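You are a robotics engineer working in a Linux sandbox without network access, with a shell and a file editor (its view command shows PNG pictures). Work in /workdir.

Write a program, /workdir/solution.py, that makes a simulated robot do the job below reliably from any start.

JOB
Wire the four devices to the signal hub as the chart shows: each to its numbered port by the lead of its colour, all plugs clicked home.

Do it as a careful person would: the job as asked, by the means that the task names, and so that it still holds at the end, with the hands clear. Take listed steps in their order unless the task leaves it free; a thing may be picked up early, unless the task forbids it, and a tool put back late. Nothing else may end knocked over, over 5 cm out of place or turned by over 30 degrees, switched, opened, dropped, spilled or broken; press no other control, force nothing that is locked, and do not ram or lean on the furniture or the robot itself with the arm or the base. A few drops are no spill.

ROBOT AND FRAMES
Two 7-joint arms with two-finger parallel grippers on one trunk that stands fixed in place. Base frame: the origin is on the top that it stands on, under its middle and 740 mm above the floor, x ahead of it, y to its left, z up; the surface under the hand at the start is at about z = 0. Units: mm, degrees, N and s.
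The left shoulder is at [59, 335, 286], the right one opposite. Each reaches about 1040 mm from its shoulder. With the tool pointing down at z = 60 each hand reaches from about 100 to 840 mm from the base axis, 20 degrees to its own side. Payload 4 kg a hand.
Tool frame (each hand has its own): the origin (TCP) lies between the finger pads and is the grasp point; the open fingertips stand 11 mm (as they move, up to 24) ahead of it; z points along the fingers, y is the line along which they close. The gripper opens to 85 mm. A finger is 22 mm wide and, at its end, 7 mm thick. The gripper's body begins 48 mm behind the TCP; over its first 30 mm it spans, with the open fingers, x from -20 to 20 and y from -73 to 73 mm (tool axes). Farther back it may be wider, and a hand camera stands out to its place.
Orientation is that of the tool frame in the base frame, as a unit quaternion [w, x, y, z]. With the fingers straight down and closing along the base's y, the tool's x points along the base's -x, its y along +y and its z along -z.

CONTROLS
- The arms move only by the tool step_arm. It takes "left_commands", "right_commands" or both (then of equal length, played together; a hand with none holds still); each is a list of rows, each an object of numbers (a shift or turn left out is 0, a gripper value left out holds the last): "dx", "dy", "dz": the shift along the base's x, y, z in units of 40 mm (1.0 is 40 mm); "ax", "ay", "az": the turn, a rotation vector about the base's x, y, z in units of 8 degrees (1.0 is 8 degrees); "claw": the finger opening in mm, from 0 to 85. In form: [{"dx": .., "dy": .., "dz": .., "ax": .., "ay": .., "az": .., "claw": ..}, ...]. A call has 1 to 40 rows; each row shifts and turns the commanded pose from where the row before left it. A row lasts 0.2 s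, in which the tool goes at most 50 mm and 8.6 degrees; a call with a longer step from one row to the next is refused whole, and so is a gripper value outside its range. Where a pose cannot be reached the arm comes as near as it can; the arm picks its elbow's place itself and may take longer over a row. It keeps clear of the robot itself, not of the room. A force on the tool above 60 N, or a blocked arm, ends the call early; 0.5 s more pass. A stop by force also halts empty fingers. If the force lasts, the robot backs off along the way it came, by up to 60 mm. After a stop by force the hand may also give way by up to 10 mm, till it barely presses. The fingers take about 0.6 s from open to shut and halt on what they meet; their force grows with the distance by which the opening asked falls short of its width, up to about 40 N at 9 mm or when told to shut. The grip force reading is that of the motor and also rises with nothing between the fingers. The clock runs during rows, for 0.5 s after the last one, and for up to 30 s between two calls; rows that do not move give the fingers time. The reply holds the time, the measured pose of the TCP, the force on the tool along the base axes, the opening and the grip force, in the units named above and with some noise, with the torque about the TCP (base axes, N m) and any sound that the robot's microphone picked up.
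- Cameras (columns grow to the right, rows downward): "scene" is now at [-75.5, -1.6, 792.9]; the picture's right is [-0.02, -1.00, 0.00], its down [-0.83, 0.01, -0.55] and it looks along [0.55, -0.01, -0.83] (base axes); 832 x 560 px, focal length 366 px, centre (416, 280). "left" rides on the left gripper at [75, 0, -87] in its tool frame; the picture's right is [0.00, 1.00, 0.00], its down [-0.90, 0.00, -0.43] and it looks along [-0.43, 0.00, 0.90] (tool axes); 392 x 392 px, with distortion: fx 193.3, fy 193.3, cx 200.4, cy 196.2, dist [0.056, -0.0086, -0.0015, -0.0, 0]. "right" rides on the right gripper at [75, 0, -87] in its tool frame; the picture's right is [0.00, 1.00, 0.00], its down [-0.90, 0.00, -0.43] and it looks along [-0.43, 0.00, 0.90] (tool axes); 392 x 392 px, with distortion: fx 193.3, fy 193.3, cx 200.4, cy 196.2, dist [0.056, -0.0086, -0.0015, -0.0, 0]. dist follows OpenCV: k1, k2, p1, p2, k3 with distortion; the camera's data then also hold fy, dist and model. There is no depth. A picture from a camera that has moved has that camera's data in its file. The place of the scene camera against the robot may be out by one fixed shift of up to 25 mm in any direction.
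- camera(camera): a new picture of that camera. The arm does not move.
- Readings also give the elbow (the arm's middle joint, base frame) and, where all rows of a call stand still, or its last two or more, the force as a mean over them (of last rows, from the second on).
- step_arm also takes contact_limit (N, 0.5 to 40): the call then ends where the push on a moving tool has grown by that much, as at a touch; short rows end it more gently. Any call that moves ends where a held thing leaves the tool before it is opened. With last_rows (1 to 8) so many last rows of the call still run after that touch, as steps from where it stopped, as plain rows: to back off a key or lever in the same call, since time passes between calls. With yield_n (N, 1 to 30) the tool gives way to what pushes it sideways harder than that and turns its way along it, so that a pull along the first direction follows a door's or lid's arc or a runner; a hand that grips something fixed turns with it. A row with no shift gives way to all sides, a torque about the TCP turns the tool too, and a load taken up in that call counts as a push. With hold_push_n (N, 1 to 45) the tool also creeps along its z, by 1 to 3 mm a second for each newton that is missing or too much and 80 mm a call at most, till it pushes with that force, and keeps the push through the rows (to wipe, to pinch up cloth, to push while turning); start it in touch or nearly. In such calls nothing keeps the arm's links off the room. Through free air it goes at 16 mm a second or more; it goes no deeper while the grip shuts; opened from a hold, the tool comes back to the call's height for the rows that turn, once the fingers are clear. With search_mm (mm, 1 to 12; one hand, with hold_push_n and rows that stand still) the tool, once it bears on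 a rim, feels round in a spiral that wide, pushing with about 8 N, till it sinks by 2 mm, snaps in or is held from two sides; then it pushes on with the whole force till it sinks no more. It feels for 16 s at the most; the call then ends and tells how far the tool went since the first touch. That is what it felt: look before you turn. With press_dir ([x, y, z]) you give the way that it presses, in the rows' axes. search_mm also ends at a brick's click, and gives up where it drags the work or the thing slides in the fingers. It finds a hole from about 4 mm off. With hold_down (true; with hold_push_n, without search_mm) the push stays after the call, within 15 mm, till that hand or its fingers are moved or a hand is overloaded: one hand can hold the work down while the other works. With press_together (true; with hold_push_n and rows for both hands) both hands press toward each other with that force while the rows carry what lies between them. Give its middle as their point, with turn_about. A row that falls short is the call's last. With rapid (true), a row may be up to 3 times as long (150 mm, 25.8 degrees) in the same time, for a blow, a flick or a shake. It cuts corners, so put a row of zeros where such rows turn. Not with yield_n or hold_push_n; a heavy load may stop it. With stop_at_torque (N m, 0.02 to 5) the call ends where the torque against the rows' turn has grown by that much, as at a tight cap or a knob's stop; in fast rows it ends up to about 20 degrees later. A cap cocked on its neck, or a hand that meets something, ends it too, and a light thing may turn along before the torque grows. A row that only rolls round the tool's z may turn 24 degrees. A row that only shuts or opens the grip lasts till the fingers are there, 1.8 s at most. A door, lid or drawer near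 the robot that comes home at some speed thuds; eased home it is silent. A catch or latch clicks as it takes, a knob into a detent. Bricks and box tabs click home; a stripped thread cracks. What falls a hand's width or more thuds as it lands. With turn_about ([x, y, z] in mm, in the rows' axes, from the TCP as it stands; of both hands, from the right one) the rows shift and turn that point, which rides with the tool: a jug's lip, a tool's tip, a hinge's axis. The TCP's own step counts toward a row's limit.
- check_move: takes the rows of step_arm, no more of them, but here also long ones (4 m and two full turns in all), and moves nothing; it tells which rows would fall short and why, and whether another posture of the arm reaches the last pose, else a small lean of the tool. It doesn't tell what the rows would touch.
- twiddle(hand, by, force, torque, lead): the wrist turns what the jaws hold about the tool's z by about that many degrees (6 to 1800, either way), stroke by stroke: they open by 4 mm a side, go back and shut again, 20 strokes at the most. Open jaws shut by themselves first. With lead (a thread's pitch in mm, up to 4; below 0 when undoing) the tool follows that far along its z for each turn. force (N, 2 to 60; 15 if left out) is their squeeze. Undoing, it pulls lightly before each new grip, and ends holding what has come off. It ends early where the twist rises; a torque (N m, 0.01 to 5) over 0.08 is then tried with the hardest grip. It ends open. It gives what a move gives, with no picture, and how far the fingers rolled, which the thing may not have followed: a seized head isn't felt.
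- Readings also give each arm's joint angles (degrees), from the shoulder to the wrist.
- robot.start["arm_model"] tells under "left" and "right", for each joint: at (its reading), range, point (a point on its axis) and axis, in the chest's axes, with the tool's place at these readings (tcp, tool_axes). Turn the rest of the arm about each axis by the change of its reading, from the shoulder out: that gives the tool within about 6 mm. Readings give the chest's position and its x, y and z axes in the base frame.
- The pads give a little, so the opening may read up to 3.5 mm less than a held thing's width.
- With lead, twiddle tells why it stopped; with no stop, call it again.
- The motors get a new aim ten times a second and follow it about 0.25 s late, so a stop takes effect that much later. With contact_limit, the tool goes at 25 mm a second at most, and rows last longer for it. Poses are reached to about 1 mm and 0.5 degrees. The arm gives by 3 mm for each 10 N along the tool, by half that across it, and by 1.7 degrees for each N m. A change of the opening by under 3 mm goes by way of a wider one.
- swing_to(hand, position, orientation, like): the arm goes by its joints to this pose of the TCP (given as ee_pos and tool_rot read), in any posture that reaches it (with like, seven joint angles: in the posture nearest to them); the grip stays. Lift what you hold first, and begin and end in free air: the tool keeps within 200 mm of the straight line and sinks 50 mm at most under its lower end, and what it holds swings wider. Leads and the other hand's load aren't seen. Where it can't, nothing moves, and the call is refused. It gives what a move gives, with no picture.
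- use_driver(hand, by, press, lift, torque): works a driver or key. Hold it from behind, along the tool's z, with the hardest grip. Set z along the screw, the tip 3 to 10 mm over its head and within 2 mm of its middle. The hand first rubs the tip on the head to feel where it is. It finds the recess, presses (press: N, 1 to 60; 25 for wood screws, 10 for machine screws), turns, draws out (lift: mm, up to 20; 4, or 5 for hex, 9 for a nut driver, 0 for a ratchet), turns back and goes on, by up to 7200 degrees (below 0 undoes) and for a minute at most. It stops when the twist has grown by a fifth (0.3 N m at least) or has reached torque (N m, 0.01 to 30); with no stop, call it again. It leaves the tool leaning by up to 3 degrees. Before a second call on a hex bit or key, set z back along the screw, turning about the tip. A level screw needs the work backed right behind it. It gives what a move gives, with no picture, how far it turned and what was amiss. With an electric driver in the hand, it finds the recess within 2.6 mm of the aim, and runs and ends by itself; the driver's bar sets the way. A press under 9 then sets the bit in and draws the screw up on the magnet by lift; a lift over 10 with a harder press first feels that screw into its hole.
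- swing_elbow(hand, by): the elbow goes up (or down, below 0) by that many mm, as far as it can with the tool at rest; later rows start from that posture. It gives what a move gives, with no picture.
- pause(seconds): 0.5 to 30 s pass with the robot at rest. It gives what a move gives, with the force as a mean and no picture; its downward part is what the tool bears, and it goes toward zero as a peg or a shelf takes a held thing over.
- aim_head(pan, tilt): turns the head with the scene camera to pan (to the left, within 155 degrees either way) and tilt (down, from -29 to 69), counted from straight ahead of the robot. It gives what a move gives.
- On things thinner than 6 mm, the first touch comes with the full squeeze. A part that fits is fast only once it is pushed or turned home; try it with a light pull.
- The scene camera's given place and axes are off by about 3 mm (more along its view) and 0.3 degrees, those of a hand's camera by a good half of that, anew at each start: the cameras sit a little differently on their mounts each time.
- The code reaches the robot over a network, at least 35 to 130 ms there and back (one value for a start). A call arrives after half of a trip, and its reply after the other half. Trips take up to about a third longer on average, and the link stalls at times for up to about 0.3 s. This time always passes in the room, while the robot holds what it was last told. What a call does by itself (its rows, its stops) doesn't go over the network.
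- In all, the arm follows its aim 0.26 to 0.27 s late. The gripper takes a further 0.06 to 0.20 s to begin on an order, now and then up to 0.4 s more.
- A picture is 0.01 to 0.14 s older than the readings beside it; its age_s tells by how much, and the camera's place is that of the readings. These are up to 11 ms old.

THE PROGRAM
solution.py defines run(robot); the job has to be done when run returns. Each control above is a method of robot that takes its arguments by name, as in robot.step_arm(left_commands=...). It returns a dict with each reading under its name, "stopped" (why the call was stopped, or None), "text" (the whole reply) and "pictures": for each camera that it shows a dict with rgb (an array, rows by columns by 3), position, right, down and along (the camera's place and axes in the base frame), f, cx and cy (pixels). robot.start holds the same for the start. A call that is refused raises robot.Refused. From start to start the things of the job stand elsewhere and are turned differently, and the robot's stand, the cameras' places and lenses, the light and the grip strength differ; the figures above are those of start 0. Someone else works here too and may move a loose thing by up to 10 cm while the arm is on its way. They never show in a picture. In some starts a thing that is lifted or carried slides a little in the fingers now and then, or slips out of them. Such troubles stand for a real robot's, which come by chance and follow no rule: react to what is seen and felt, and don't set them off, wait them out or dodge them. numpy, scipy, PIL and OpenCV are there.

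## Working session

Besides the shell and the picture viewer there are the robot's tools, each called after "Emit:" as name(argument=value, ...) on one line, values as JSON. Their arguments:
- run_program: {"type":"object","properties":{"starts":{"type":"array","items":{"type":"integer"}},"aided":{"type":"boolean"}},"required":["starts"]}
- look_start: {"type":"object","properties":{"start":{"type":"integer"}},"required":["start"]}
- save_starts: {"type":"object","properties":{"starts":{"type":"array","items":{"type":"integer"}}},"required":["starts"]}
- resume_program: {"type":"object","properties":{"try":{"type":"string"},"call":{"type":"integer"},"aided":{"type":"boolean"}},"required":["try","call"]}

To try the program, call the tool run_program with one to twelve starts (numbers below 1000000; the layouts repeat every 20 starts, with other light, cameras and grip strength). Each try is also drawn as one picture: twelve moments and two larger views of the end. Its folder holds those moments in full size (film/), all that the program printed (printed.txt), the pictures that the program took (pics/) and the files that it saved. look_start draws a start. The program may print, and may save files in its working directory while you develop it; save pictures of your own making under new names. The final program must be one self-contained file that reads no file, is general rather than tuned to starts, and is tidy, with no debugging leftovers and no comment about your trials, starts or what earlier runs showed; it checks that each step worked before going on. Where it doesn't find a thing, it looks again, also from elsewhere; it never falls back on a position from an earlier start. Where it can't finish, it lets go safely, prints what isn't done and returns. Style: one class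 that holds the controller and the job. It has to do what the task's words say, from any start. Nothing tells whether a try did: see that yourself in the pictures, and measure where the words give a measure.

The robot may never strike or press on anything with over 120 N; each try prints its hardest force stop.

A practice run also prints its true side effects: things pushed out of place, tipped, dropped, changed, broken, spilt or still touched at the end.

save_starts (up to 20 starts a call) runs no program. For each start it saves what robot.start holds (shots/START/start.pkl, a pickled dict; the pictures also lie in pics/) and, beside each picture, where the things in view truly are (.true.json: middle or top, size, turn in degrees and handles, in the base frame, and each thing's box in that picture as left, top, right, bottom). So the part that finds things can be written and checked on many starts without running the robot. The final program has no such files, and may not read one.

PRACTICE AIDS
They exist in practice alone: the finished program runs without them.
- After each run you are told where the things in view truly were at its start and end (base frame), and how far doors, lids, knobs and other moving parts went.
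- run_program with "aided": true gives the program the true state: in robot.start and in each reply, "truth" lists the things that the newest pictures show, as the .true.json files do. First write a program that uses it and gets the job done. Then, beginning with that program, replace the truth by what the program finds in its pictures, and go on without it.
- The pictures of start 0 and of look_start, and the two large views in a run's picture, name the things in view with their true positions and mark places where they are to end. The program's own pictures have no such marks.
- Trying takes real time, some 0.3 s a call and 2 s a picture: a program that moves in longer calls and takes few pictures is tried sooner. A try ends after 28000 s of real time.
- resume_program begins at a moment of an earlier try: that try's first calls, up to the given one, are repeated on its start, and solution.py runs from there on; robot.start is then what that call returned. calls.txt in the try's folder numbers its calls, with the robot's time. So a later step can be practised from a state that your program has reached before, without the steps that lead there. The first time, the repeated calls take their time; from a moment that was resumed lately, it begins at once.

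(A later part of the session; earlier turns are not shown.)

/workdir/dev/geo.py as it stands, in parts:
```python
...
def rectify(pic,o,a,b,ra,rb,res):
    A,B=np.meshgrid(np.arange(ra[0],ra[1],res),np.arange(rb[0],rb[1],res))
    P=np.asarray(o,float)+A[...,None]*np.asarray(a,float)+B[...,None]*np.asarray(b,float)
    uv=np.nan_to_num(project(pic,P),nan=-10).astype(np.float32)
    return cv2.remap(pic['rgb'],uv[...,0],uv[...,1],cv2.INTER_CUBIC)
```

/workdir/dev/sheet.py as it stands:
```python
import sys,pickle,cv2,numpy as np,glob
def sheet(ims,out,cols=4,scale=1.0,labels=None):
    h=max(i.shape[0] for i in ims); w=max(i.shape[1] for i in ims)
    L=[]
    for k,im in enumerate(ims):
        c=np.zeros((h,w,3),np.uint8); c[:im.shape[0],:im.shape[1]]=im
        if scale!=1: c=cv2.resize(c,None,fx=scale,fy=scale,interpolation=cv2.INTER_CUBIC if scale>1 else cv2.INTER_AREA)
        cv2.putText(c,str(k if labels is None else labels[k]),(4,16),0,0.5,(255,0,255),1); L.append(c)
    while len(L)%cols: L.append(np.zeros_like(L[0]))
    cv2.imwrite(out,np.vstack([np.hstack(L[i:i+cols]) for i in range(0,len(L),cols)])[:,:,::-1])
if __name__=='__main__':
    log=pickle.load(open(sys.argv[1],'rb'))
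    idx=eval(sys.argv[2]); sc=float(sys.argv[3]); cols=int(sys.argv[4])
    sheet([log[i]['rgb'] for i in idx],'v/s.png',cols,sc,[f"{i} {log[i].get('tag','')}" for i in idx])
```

View /workdir/v/s.png

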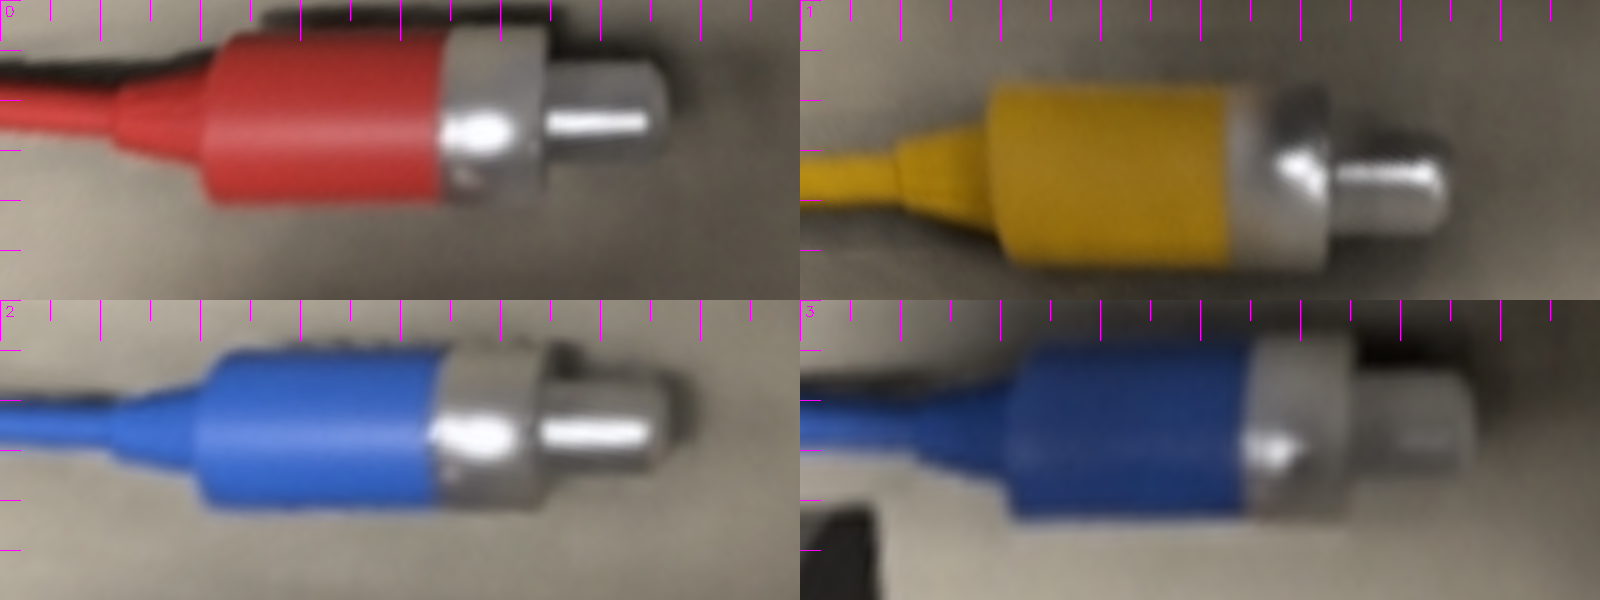

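```bash
cd /workdir; cat > dev/base.py <<'EOF'
import numpy as np, cv2, pickle, time
from scipy.spatial.transform import Rotation as Rot

def q2R(q): return Rot.from_quat([q[1],q[2],q[3],q[0]]).as_matrix()
def R2q(R):
    x,y,z,w=Rot.from_matrix(R).as_quat(); return [w,x,y,z]
def unit(v):
    v=np.asarray(v,float); return v/np.linalg.norm(v)
def dirv(a): return np.array([np.cos(np.radians(a)),np.sin(np.radians(a)),0])
def tool_R(yaw,lean=0.0):
    x=dirv(yaw); z=np.array([0,0,-1.0]); y=np.cross(z,x)
    R=np.column_stack([x,y,z])
    return R@Rot.from_rotvec([0,-np.radians(lean),0]).as_matrix()

class Dev:
    def __init__(s,robot):
        s.r=robot; s.last=robot.start; s.n=0; s.log=[]; s.truth=robot.start.get('truth')
    def pose(s,h): return np.array(s.last[h+'_ee_pos']),q2R(s.last[h+'_tool_rot'])
    def move(s,h,p=None,R=None,claw=None,step=40,astep=8,hold=2,**kw):
        p0,R0=s.pose(h)
        p=p0 if p is None else np.array(p,float); R=R0 if R is None else R
        rv=Rot.from_matrix(R@R0.T).as_rotvec(degrees=True); d=p-p0
        n=int(max(1,np.ceil(np.linalg.norm(d)/step),np.ceil(np.linalg.norm(rv)/astep)))
        row=dict(dx=d[0]/40/n,dy=d[1]/40/n,dz=d[2]/40/n,ax=rv[0]/8/n,ay=rv[1]/8/n,az=rv[2]/8/n)
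        if claw is not None: row['claw']=claw
        rows=[dict(row) for _ in range(n)]+[{} for _ in range(hold)]
        for i in range(0,len(rows),40):
            s.last=s.r.step_arm(**{h+'_commands':rows[i:i+40]},**kw)
            if s.last['stopped']: break
        p1,R1=s.pose(h)
        print('mv',h[0],np.round(p,1),'e',np.round(p1-p,1),np.round(np.degrees(Rot.from_matrix(R1@R.T).magnitude()),1),'F',s.last[h+'_contact_force'],'gap',s.last[h+'_finger_gap'],s.last[h+'_finger_force'],s.last['stopped'],'t',s.last['time'],s.extra())
        return s.last
    def extra(s):
        return {k:v for k,v in s.last.items() if not k.startswith(('left','right','chest','head','time','text','stopped','truth','pictures'))}
    def pic(s,cam,tag=''):
        r=s.r.camera(camera=cam)
        d=dict(r['pictures'][cam]); d['cam']=cam; d['tag']=tag; d['truth']=s.truth=r.get('truth'); d['read']={k:v for k,v in s.last.items() if k not in('pictures','truth')}
        s.log.append(d); return d
    def save(s): pickle.dump(s.log,open('log.pkl','wb'))
EOF
cat dev/base.py > solution.py; cat >> solution.py <<'EOF'

def run(robot):
    d=Dev(robot); L=20
    d.move('right',[400,-380,400])
    h='left'
    d.move(h,[520,150,300],tool_R(-95))
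    d.move(h,[520,150,250],tool_R(0,L))
    c=np.array([496,146,8.]); hd=-97
    R=tool_R(hd+180,L); body=c-7.5*dirv(hd); t=21.2
    g=body-t*R[:,2]
    d.move(h,g+[0,0,100],R,claw=36); d.pic(h,'above')
    d.move(h,g+[0,0,25]); d.pic(h,'near')
    d.move(h,g,step=10); d.pic(h,'at')
    d.move(h,claw=0,hold=3); d.pic(h,'shut')
    d.move(h,g+[0,0,60]); d.pic(h,'lift')
    R2=tool_R(0,L)
    def tcp(tip): return np.array(tip)+[34,0,0]-t*R2[:,2]
    d.move(h,tcp([450,67.5,60]),R2); d.pic(h,'front'); d.pic('scene')
    d.move(h,tcp([415,67.5,45.5])); d.pic(h,'10')
    for x in range(408,382,-2):
        d.move(h,tcp([x,67.5,45.5]),hold=3)
        if x in (404,394): d.pic(h,str(x))
        if abs(d.last[h+'_contact_force'][0])>30: break
    print(d.last['text'])
    d.pic(h,'in')
    p=d.pose(h)[0]
    d.move(h,p+[3,0,0],hold=3)
    d.move(h,p+[5,0,0],hold=3)
    d.move(h,p+[2,0,0],hold=3)
    d.move(h,claw=34,hold=3); d.pic(h,'open')
    d.move(h,p+[20,0,60]); d.pic(h,'up')
    d.move(h,[530,150,230],tool_R(0,-10),claw=85); d.pic(h,'top'); d.pic('scene')
    d.save()
EOF
```

```text
(no output)
```

Emit:
run_program(starts=[16], aided=true)

```text
start 16: the program ran to its end; ended at 53 s after 44 calls; force stops 0; side effects: none; picture: runs/004_start16/film.png
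truly, at the start (base frame, mm): yellow lead middle [571.0, -124.0, 3.0]; yellow plug middle [497.0, -18.0, 8.0], turned -154.0 degrees; yellow plug middle [535.0, 0.0, 8.0], turned -154.0 degrees; green lead middle [429.0, -280.0, 3.0]; green plug middle [448.0, -150.0, 8.0], turned -34.0 degrees; green plug middle [483.0, -173.0, 8.0], turned -34.0 degrees; blue lead middle [559.0, 205.0, 3.0]; blue plug middle [551.0, 76.0, 8.0], turned -2.0 degrees; blue plug middle [593.0, 81.0, 8.0], turned 8.0 degrees; red lead middle [494.0, 274.0, 3.0]; red plug middle [456.0, 150.0, 8.0], turned 171.0 degrees; red plug middle [496.0, 146.0, 8.0], turned -7.0 degrees; wiring chart middle [188.0, 18.0, 133.0], turned 95.0 degrees
truly, at the end (base frame, mm): yellow lead middle [571.0, -124.0, 3.0]; yellow plug middle [497.0, -18.0, 8.0], turned -154.0 degrees; yellow plug middle [535.0, 0.0, 8.0], turned -154.0 degrees; green lead middle [429.0, -280.0, 3.0]; green plug middle [448.0, -150.0, 8.0], turned -34.0 degrees; green plug middle [483.0, -173.0, 8.0], turned -34.0 degrees; blue lead middle [578.0, 121.0, 3.0]; blue plug middle [563.0, -9.0, 8.0], turned 0.0 degrees; blue plug middle [602.0, -4.0, 8.0], turned 178.0 degrees; red lead middle [530.0, 116.0, 14.0]; red plug middle [395.0, 134.0, 8.0], turned 95.0 degrees; red plug middle [415.0, 67.0, 45.0], turned 101.0 degrees; wiring chart middle [188.0, 18.0, 133.0], turned 95.0 degrees
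5 {}
mv l [445.3  67.5  65.4] e [ 0.6  0.5 -0.7] 0.0 F [-0.6, -0.1, -0.1] gap 15.9 43.0 None t 27.9 {}
mv l [443.3  67.5  65.4] e [ 0.  -0.6  0.3] 0.0 F [-0.6, 1.5, 0.5] gap 15.9 42.8 None t 29.4 {}
mv l [441.3  67.5  65.4] e [-1.2  0.3 -0.2] 0.0 F [0.5, 0.2, 0.4] gap 15.9 43.0 None t 30.9 {}
mv l [439.3  67.5  65.4] e [ 0.7  0.3 -0.1] 0.0 F [0.2, -0.7, -0.5] gap 15.9 42.6 None t 32.3 {}
mv l [437.3  67.5  65.4] e [ 1.3  0.6 -0.1] 0.2 F [3.4, 0.3, -0.1] gap 15.9 43.2 None t 33.7 {}
mv l [435.3  67.5  65.4] e [0.2 0.3 0.6] 0.3 F [4.7, 0.8, -1.8] gap 15.9 43.0 None t 35.1 {}
mv l [433.3  67.5  65.4] e [1.7 0.2 0.7] 0.3 F [6.5, 1.5, -2.3] gap 15.9 43.1 None t 36.6 {}
mv l [431.3  67.5  65.4] e [2.4 0.4 1. ] 0.4 F [9.7, 0.8, -1.5] gap 15.9 43.2 None t 38.1 {}
mv l [429.3  67.5  65.4] e [-0.1  0.3  0.7] 0.2 F [10.2, 1.6, 0.5] gap 15.9 42.8 None t 39.5 {'heard': 'snap'}
mv l [427.3  67.5  65.4] e [1.8 0.4 0.7] 0.3 F [12.2, -0.3, 0.1] gap 15.9 42.4 None t 41.0 {}
mv l [425.3  67.5  65.4] e [3.  0.3 0.3] 0.6 F [16.1, 1.7, 0.4] gap 15.9 43.2 None t 42.4 {}
time: 42.4
left_ee_pos: [428.3, 67.8, 65.7]
left_tool_rot: [0.002, 0.987, 0.001, -0.16]
left_contact_force: [16.1, 1.7, 0.4]
left_mean force: [16.56, 1.65, 0.41]
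left_ft_torque: [0.03, -0.33, -0.15]
left_finger_gap: 15.9
left_finger_force: 43.2
left_joint angles: [26.1, 46.8, -5.1, 86.6, -6.4, 62.8, -26.5]
left_elbow: [340.8, 198.1, 572.7]
right_ee_pos: [399.8, -379.4, 399.9]
right_tool_rot: [0.001, 0.0, 1.0, 0.001]
right_contact_force: [0.1, 0.3, 0.0]
right_mean force: [0.1, 0.04, -0.12]
right_ft_torque: [-0.02, 0.02, -0.01]
right_finger_gap: 85.0
right_finger_force: 0.1
right_joint angles: [-65.6, 12.7, -71.3, 83.9, 12.0, 91.8, 175.1]
right_elbow: [85.1, -412.8, 696.4]
left joints allow a turn about the tool's z of: [260.0, -190.0]
chest position: [-0.0, 0.0, 285.6]
chest axes: [[1.0, 0.0, 0.0], [0.0, 1.0, 0.0], [0.0, 0.0, 1.0]]
head pan, tilt: [3.0, 55.0]
mv l [431.3  67.8  65.7] e [-2.8 -0.1 -0.2] 0.5 F [11.8, 2.1, 2.0] gap 15.9 43.2 None t 43.9 {}
mv l [433.3  67.8  65.7] e [-4.6 -0.2 -0.4] 0.6 F [5.2, 1.2, 1.7] gap 15.9 42.6 None t 45.3 {}
mv l [430.3  67.8  65.7] e [-1.2 -0.3 -0.6] 0.4 F [2.4, 2.6, 1.7] gap 15.9 42.4 None t 46.8 {}
mv l [429.1  67.5  65.1] e [0. 0. 0.] 0.2 F [0.0, -0.2, -0.4] gap 33.7 0.1 None t 48.8 {}
mv l [448.3  67.8 125.7] e [-1.6 -2.1 -3.3] 0.4 F [-0.3, -0.3, 0.5] gap 33.7 0.0 None t 50.4 {}
mv l [530. 150. 230.] e [-0.8 -0.3  1. ] 0.3 F [-0.3, 0.9, -0.3] gap 85.1 0.0 None t 52.5 {}
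```

```bash
cd /workdir; R=$(ls -d runs/* | tail -1); head -22 $R/printed.txt; python3 dev/sheet.py $R/log.pkl "[i for i in range(len(log)) if log[i]['cam']!='scene']" 1 4
```

```text
mv r [ 400. -380.  400.] e [-0.3  0.4 -0.2] 0.0 F [-0.3, 0.1, 0.8] gap 85.0 0.1 None t 2.3 {}
mv l [520. 150. 300.] e [-1.5 -0.6  0.9] 0.3 F [0.6, 0.0, -0.7] gap 85.1 0.0 None t 5.5 {}
mv l [520. 150. 250.] e [ 0.8  0.1 -0.9] 0.5 F [-0.2, -0.6, 0.4] gap 85.1 0.1 None t 9.2 {}
mv l [497.8 160.6 127.9] e [ 1.   0.5 -0.1] 0.1 F [-0.3, -0.3, 0.2] gap 36.4 0.1 None t 12.4 {}
mv l [497.8 160.6  52.9] e [-0.1 -0.5 -1.7] 0.0 F [-0.2, 0.9, -0.1] gap 36.4 0.0 None t 13.9 {}
mv l [497.8 160.6  27.9] e [-0.1  0.2  0.8] 0.0 F [-0.2, -0.1, 1.3] gap 36.4 0.1 None t 15.6 {}
mv l [497.7 160.8  28.7] e [ 0.1 -0.1  0. ] 0.0 F [-0.2, 0.1, 0.0] gap 15.9 42.5 None t 17.3 {}
mv l [497.8 160.6  87.9] e [-0.8  0.3  2. ] 0.0 F [1.2, 0.3, 0.3] gap 15.9 42.9 None t 18.8 {}
mv l [491.3  67.5  79.9] e [-0.3 -0.3 -0.4] 0.0 F [0.3, -0.6, -0.1] gap 15.9 42.9 None t 22.2 {}
mv l [456.3  67.5  65.4] e [ 1.6 -0.6  0.8] 0.0 F [0.6, -0.1, -0.6] gap 15.9 42.9 None t 23.6 {}
mv l [449.3  67.5  65.4] e [ 0.4 -0.6 -1.2] 0.0 F [-0.3, -1.1, 0.2] gap 15.9 42.5 None t 25.1 {}
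mv l [447.3  67.5  65.4] e [-1.2  0.5  0.6] 0.0 F [-0.9, -0.3, 0.5] gap 15.9 42.9 None t 26.5 {}
mv l [445.3  67.5  65.4] e [ 0.6  0.5 -0.7] 0.0 F [-0.6, -0.1, -0.1] gap 15.9 43.0 None t 27.9 {}
mv l [443.3  67.5  65.4] e [ 0.  -0.6  0.3] 0.0 F [-0.6, 1.5, 0.5] gap 15.9 42.8 None t 29.4 {}
mv l [441.3  67.5  65.4] e [-1.2  0.3 -0.2] 0.0 F [0.5, 0.2, 0.4] gap 15.9 43.0 None t 30.9 {}
mv l [439.3  67.5  65.4] e [ 0.7  0.3 -0.1] 0.0 F [0.2, -0.7, -0.5] gap 15.9 42.6 None t 32.3 {}
mv l [437.3  67.5  65.4] e [ 1.3  0.6 -0.1] 0.2 F [3.4, 0.3, -0.1] gap 15.9 43.2 None t 33.7 {}
mv l [435.3  67.5  65.4] e [0.2 0.3 0.6] 0.3 F [4.7, 0.8, -1.8] gap 15.9 43.0 None t 35.1 {}
mv l [433.3  67.5  65.4] e [1.7 0.2 0.7] 0.3 F [6.5, 1.5, -2.3] gap 15.9 43.1 None t 36.6 {}
mv l [431.3  67.5  65.4] e [2.4 0.4 1. ] 0.4 F [9.7, 0.8, -1.5] gap 15.9 43.2 None t 38.1 {}
mv l [429.3  67.5  65.4] e [-0.1  0.3  0.7] 0.2 F [10.2, 1.6, 0.5] gap 15.9 42.8 None t 39.5 {'heard': 'snap'}
mv l [427.3  67.5  65.4] e [1.8 0.4 0.7] 0.3 F [12.2, -0.3, 0.1] gap 15.9 42.4 None t 41.0 {}
```

```bash
cd /workdir; sed -i 's/    idx=eval(sys.argv\[2\])/    idx=eval(sys.argv[2],{"log":log})/' dev/sheet.py; R=$(ls -d runs/* | tail -1); python3 dev/sheet.py $R/log.pkl "[i for i in range(len(log)) if log[i]['cam']!='scene']" 1 4
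```

```text
(no output)
```

View /workdir/v/s.png

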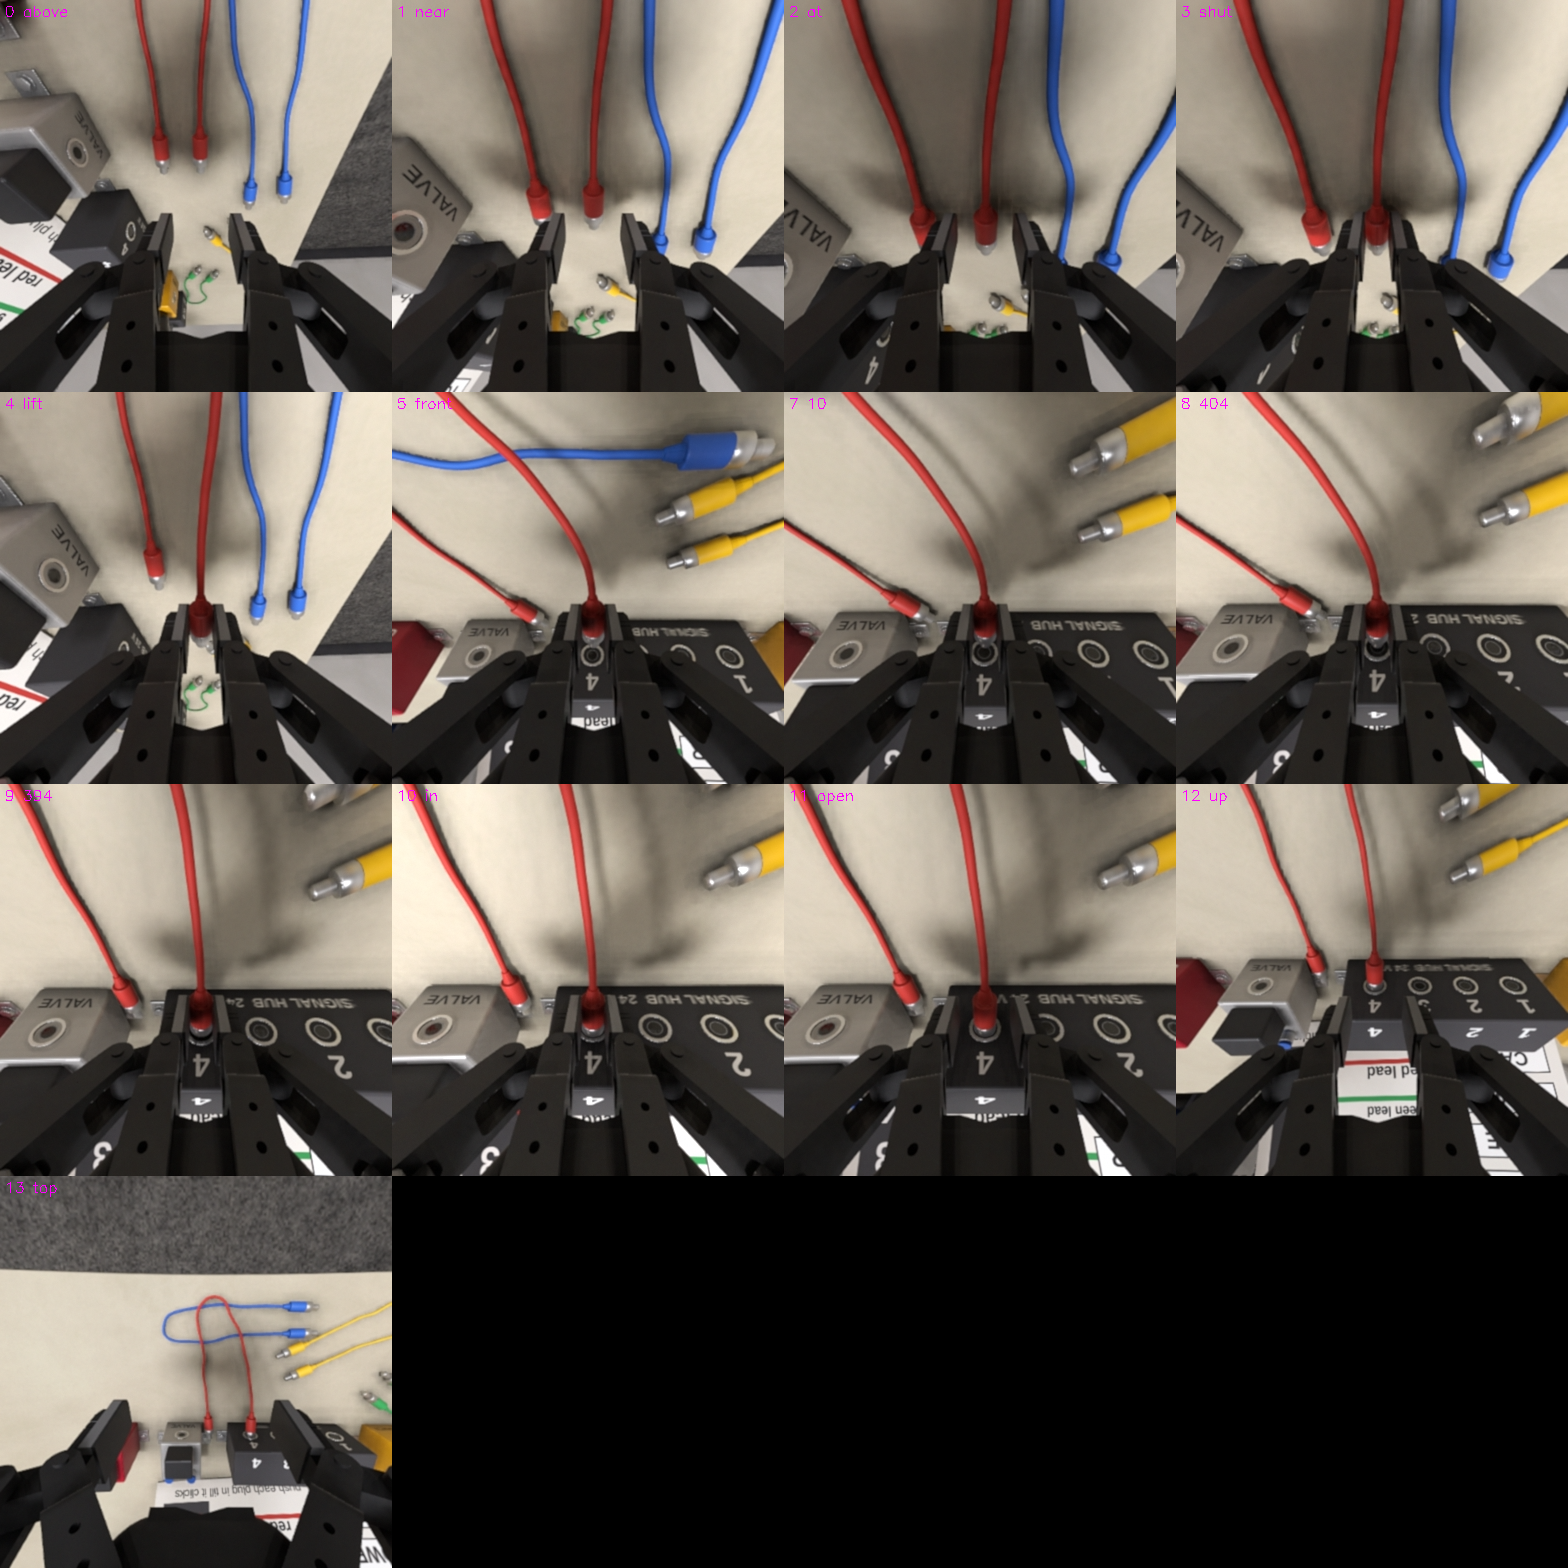

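```bash
cd /workdir; cat > /tmp/a.py <<'EOF'
import pickle,numpy as np
from scipy.spatial.transform import Rotation as Rot
def fk(m,q):
    R=np.eye(3);t=np.zeros(3);P=[]
    for a,p,d in zip(m['axis'],m['point'],np.radians(np.array(q)-m['at'])):
        p=np.array(p);P.append(R@p+t)
        r=Rot.from_rotvec(np.array(a)/np.linalg.norm(a)*d).as_matrix()
        t=R@(p-r@p)+t;R=R@r
    return R@m['tcp']+t,R@np.array(m['tool_axes']).T,np.array(P)
for s in range(20):
    d=pickle.load(open(f'shots/{s}/start.pkl','rb'))
    print(s,np.round(d['left_joint angles']),np.round(d['right_joint angles']),d['chest position'])
for s in (0,1):
  d=pickle.load(open(f'shots/{s}/start.pkl','rb'))
  for h in('left','right'):
    p,R,P=fk(d['arm_model'][h],np.zeros(7)); print(h,np.round(p),np.round(R,2).tolist(),np.round(P).tolist())
  p,R,P=fk(d['arm_model']['right'],[0,40,0,80,0,60,0]); print(np.round(p),np.round(R,2).tolist())
EOF
python3 /tmp/a.py
```

```text
0 [-10.  13. -38.  90.   8.  80. 151.] [-17.  18. -54.  82.  14.  88. 144.] [-0.1, 0.0, 285.9]
1 [ 28.  12. -15.  81.   3.  87. 138.] [110. -31.  64.  98.  28.  95. 134.] [0.1, 0.2, 285.8]
2 [ -1.  20. -36.  90.  12.  74. 142.] [ -3.  21. -40.  92.  14.  72. 140.] [0.0, -0.0, 285.7]
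3 [ 12.   8. -27.  88.   4.  84. 141.] [ 15.   9. -25.  84.   4.  87. 140.] [0.1, -0.2, 285.8]
4 [125. -40.  78.  91.  40.  97. 135.] [ 19.  22. -20.  73.   8.  86. 141.] [-0.0, -0.2, 285.9]
5 [-35.  20. -75.  84.  19.  91. 141.] [ 11.  22. -28.  80.  10.  80. 141.] [0.1, -0.1, 285.7]
6 [ -2.  19. -40.  81.  12.  84. 143.] [ 10.   8. -29.  86.   4.  88. 141.] [-0.2, -0.1, 285.9]
7 [ -5.  16. -38.  83.  10.  85. 147.] [ -2.  19. -40.  81.  12.  84. 143.] [-0.1, 0.1, 285.8]
8 [ -3.  12. -29.  90.   6.  80. 153.] [-18.  16. -50.  89.  12.  81. 146.] [-0.0, -0.2, 285.8]
9 [ 13.  22. -26.  80.   9.  81. 141.] [-39.  27. -72.  81.  26.  90. 149.] [0.1, 0.3, 285.9]
10 [  9.  17. -24.  84.   7.  81. 147.] [-13.  17. -47.  92.  13.  77. 145.] [0.0, -0.1, 285.9]
11 [-20.  24. -47.  84.  17.  80. 153.] [ -0.  20. -37.  87.  12.  77. 142.] [0.1, 0.0, 285.6]
12 [-31.   6. -49.  95.   5.  81. 162.] [ 17.   9. -22.  85.   3.  87. 141.] [0.1, -0.0, 285.8]
13 [ -8.  12. -33.  95.   6.  75. 154.] [  6.  24. -34.  87.  14.  74. 138.] [0.1, -0.2, 285.9]
14 [ -8.  16. -39.  94.  11.  74. 147.] [-31.  31. -67.  86.  29.  82. 142.] [-0.0, 0.1, 285.9]
15 [ 30.  25.  -8.  61.   3.  94. 142.] [123. -28.  77.  95.  27.  92. 134.] [-0.1, -0.1, 285.7]
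16 [-11.  20. -49.  89.  15.  78. 141.] [-20.  18. -58.  84.  15.  86. 142.] [-0.0, 0.0, 285.6]
17 [-43.  31. -74.  94.  30.  78. 145.] [ 23.  12. -19.  85.   4.  84. 138.] [-0.1, 0.1, 285.6]
18 [ 21.   5. -14.  89.   1.  87. 146.] [ -2.  19. -39.  86.  12.  79. 142.] [0.0, 0.1, 285.8]
19 [-31.  27. -65.  80.  24.  89. 148.] [  2.  22. -38.  88.  14.  74. 139.] [-0.0, 0.0, 285.8]
left [  60.  329. 1045.] [[-1.0, 0.0, 0.0], [-0.0, -1.0, 0.0], [0.0, 0.0, 1.0]] [[60.0, 330.0, -128.0], [60.0, 335.0, -0.0], [60.0, 342.0, 210.0], [60.0, 335.0, 421.0], [60.0, 329.0, 629.0], [60.0, 329.0, 735.0], [60.0, 329.0, 903.0]]
right [  60. -329. 1045.] [[-1.0, 0.0, -0.0], [-0.0, -1.0, -0.0], [-0.0, -0.0, 1.0]] [[60.0, -330.0, -128.0], [60.0, -335.0, 0.0], [60.0, -342.0, 210.0], [60.0, -335.0, 421.0], [60.0, -329.0, 629.0], [60.0, -329.0, 735.0], [60.0, -329.0, 903.0]]
[ 603. -329. -144.] [[1.0, -0.0, 0.0], [-0.0, -1.0, -0.0], [0.0, 0.0, -1.0]]
left [  60.  329. 1045.] [[-1.0, 0.0, -0.0], [-0.0, -1.0, 0.0], [-0.0, 0.0, 1.0]] [[60.0, 330.0, -128.0], [60.0, 335.0, 0.0], [60.0, 342.0, 210.0], [60.0, 335.0, 421.0], [60.0, 329.0, 629.0], [60.0, 329.0, 735.0], [60.0, 329.0, 903.0]]
right [  60. -329. 1045.] [[-1.0, 0.0, 0.0], [-0.0, -1.0, -0.0], [0.0, -0.0, 1.0]] [[60.0, -330.0, -128.0], [60.0, -335.0, 0.0], [60.0, -342.0, 210.0], [60.0, -335.0, 421.0], [60.0, -329.0, 629.0], [60.0, -329.0, 735.0], [60.0, -329.0, 903.0]]
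[ 603. -329. -144.] [[1.0, 0.0, -0.0], [0.0, -1.0, -0.0], [-0.0, 0.0, -1.0]]
```

```bash
cd /workdir; cat > /tmp/a.py <<'EOF'
import sys,json; sys.path.insert(0,'dev')
from geo import *; from sheet import sheet
ims=[]
for s in range(20):
    d=pickle.load(open(f'shots/{s}/start.pkl','rb'))
    pic=d['pictures']['scene']
    im=rectify(pic,[0,0,50],[0,1,0],[1,0,0],(-600,600),(50,850),2.0)
    hsv=cv2.cvtColor(im,cv2.COLOR_RGB2HSV_FULL).astype(float); H=hsv[...,0]*360/256; S=hsv[...,1]/255; V=hsv[...,2]
    out=[]
    for h0,w in ((41,14),(355,16)):
        m=((np.abs((H-h0+180)%360-180)<w)&(S>0.55)&(V>35)).astype(np.uint8)
        m=cv2.morphologyEx(m,cv2.MORPH_OPEN,np.ones((5,5)))
        m=cv2.morphologyEx(m,cv2.MORPH_CLOSE,np.ones((7,7)))
        n,lab,st,c=cv2.connectedComponentsWithStats(m)
        o=np.argsort(-st[1:,4])[:3]+1
        out.append([(int(50+c[k,1]*2),int(-600+c[k,0]*2),int(st[k,4]*4),int(np.median((H[lab==k]+60)%360)-60),round(float(np.median(S[lab==k])),2)) for k in o])
    a=np.array(out[0][0][:2]);b=np.array(out[1][0][:2])
    print(s,out,np.linalg.norm(a-b).round(),np.degrees(np.arctan2(*(b-a)[::-1])).round(1)-90)
EOF
python3 /tmp/a.py
```

```text
0 [[(509, -209, 7800, 36, 0.86), (691, -331, 1440, 35, 0.86), (489, 33, 380, 40, 0.71)], [(172, 114, 2176, 2, 0.63), (728, -346, 1448, 4, 0.83), (361, 32, 336, 4, 0.68)]] 467.0 46.19999999999999
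1 [[(340, -274, 6828, 36, 0.82), (405, -446, 996, 33, 0.84), (546, -192, 500, 42, 0.77)], [(345, 189, 3740, 0, 0.68), (428, -466, 1112, 4, 0.79), (426, 17, 184, 4, 0.67)]] 463.0 -0.5999999999999943
2 [[(239, -25, 4204, 32, 0.67), (472, -66, 432, 40, 0.73), (509, -79, 424, 40, 0.75)], [(585, 287, 3996, -1, 0.76), (208, -124, 100, 5, 0.66)]] 466.0 -48.0
3 [[(245, -17, 4152, 33, 0.71), (421, -178, 384, 40, 0.72), (385, -161, 380, 42, 0.72)], [(597, 299, 4420, -2, 0.76), (209, -118, 192, 4, 0.68), (558, 178, 100, 2, 0.62)]] 473.0 -48.1
4 [[(434, -145, 6680, 36, 0.83), (603, -262, 1092, 33, 0.84), (393, 84, 396, 42, 0.76)], [(633, -276, 1244, 4, 0.78)]] 238.0 -123.4
5 [[(450, -152, 7104, 37, 0.82), (629, -271, 1276, 35, 0.84), (533, 32, 476, 42, 0.71)], [(663, -285, 1412, 2, 0.78), (114, 176, 964, -2, 0.58), (305, 165, 304, 2, 0.64)]] 251.0 -122.0
6 [[(352, -184, 5896, 36, 0.82), (417, -344, 852, 33, 0.82), (482, -31, 356, 40, 0.71)], [(361, 283, 3752, -2, 0.67), (439, -359, 968, 2, 0.77)]] 467.0 -1.0999999999999943
7 [[(357, -176, 5456, 37, 0.8), (426, -328, 800, 35, 0.8), (518, -36, 400, 43, 0.69)], [(365, 294, 3788, -1, 0.65), (447, -343, 872, 4, 0.75), (474, -8, 196, 2, 0.66)]] 470.0 -1.0
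8 [[(348, -168, 5820, 35, 0.78), (414, -327, 768, 30, 0.78), (524, 11, 440, 40, 0.71)], [(358, 304, 3924, -1, 0.66), (438, -344, 1044, 4, 0.73), (458, 154, 160, 1, 0.62)]] 472.0 -1.2000000000000028
9 [[(344, -269, 6588, 36, 0.8), (409, -437, 932, 33, 0.81), (475, -72, 456, 42, 0.7)], [(346, 198, 3604, -2, 0.69), (431, -457, 1076, 4, 0.78)]] 467.0 -0.20000000000000284
10 [[(340, -163, 5828, 36, 0.84), (404, -318, 900, 33, 0.85), (481, -14, 488, 42, 0.72)], [(351, 301, 4444, 1, 0.7), (426, -333, 860, 4, 0.82), (439, 138, 240, 4, 0.66)]] 464.0 -1.4000000000000057
11 [[(349, -164, 5788, 35, 0.84), (416, -318, 844, 32, 0.86), (519, -171, 544, 40, 0.76)], [(364, 295, 5056, 1, 0.71), (438, -333, 952, 4, 0.81), (492, 144, 188, 4, 0.72)]] 459.0 -1.9000000000000057
12 [[(430, -130, 6616, 39, 0.8), (603, -248, 1164, 37, 0.82), (505, 54, 296, 46, 0.71)], [(634, -261, 1248, 2, 0.77), (440, 152, 260, 1, 0.65), (414, 104, 256, 2, 0.64)]] 242.0 -122.7
13 [[(427, -145, 6644, 37, 0.79), (600, -263, 1072, 35, 0.78), (497, 89, 320, 43, 0.7)], [(631, -276, 1148, 4, 0.76), (294, 159, 216, 2, 0.62)]] 242.0 -122.7
14 [[(243, -32, 4236, 33, 0.69), (376, -161, 332, 42, 0.72), (409, -185, 328, 42, 0.73)], [(592, 286, 4564, -1, 0.73), (212, -131, 236, 4, 0.66)]] 472.0 -47.7
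15 [[(352, -277, 7140, 35, 0.84), (415, -448, 1056, 33, 0.84), (587, -154, 452, 40, 0.72)], [(360, 190, 3856, 1, 0.71), (437, -470, 1000, 5, 0.83), (511, 18, 296, 5, 0.65)]] 467.0 -1.0
16 [[(337, -166, 5508, 35, 0.74), (403, -324, 732, 32, 0.78), (505, 0, 360, 45, 0.73)], [(348, 305, 3744, 1, 0.61), (425, -340, 948, 4, 0.71)]] 471.0 -1.2999999999999972
17 [[(334, -130, 5244, 37, 0.8), (400, -282, 788, 33, 0.79), (531, -61, 340, 43, 0.66)], [(348, 339, 4076, -1, 0.67), (421, -297, 912, 2, 0.74)]] 469.0 -1.7000000000000028
18 [[(527, -222, 7656, 35, 0.85), (714, -345, 1436, 32, 0.84), (485, 0, 372, 39, 0.72)], [(193, 104, 2408, 2, 0.62), (752, -362, 1516, 4, 0.82), (321, 78, 340, 5, 0.71)]] 467.0 45.69999999999999
19 [[(355, -81, 4896, 37, 0.78), (427, -228, 752, 35, 0.78), (536, 84, 356, 45, 0.72)], [(373, 397, 4020, -2, 0.63), (448, -241, 900, 2, 0.71), (442, 219, 120, 1, 0.65)]] 478.0 -2.200000000000003
```

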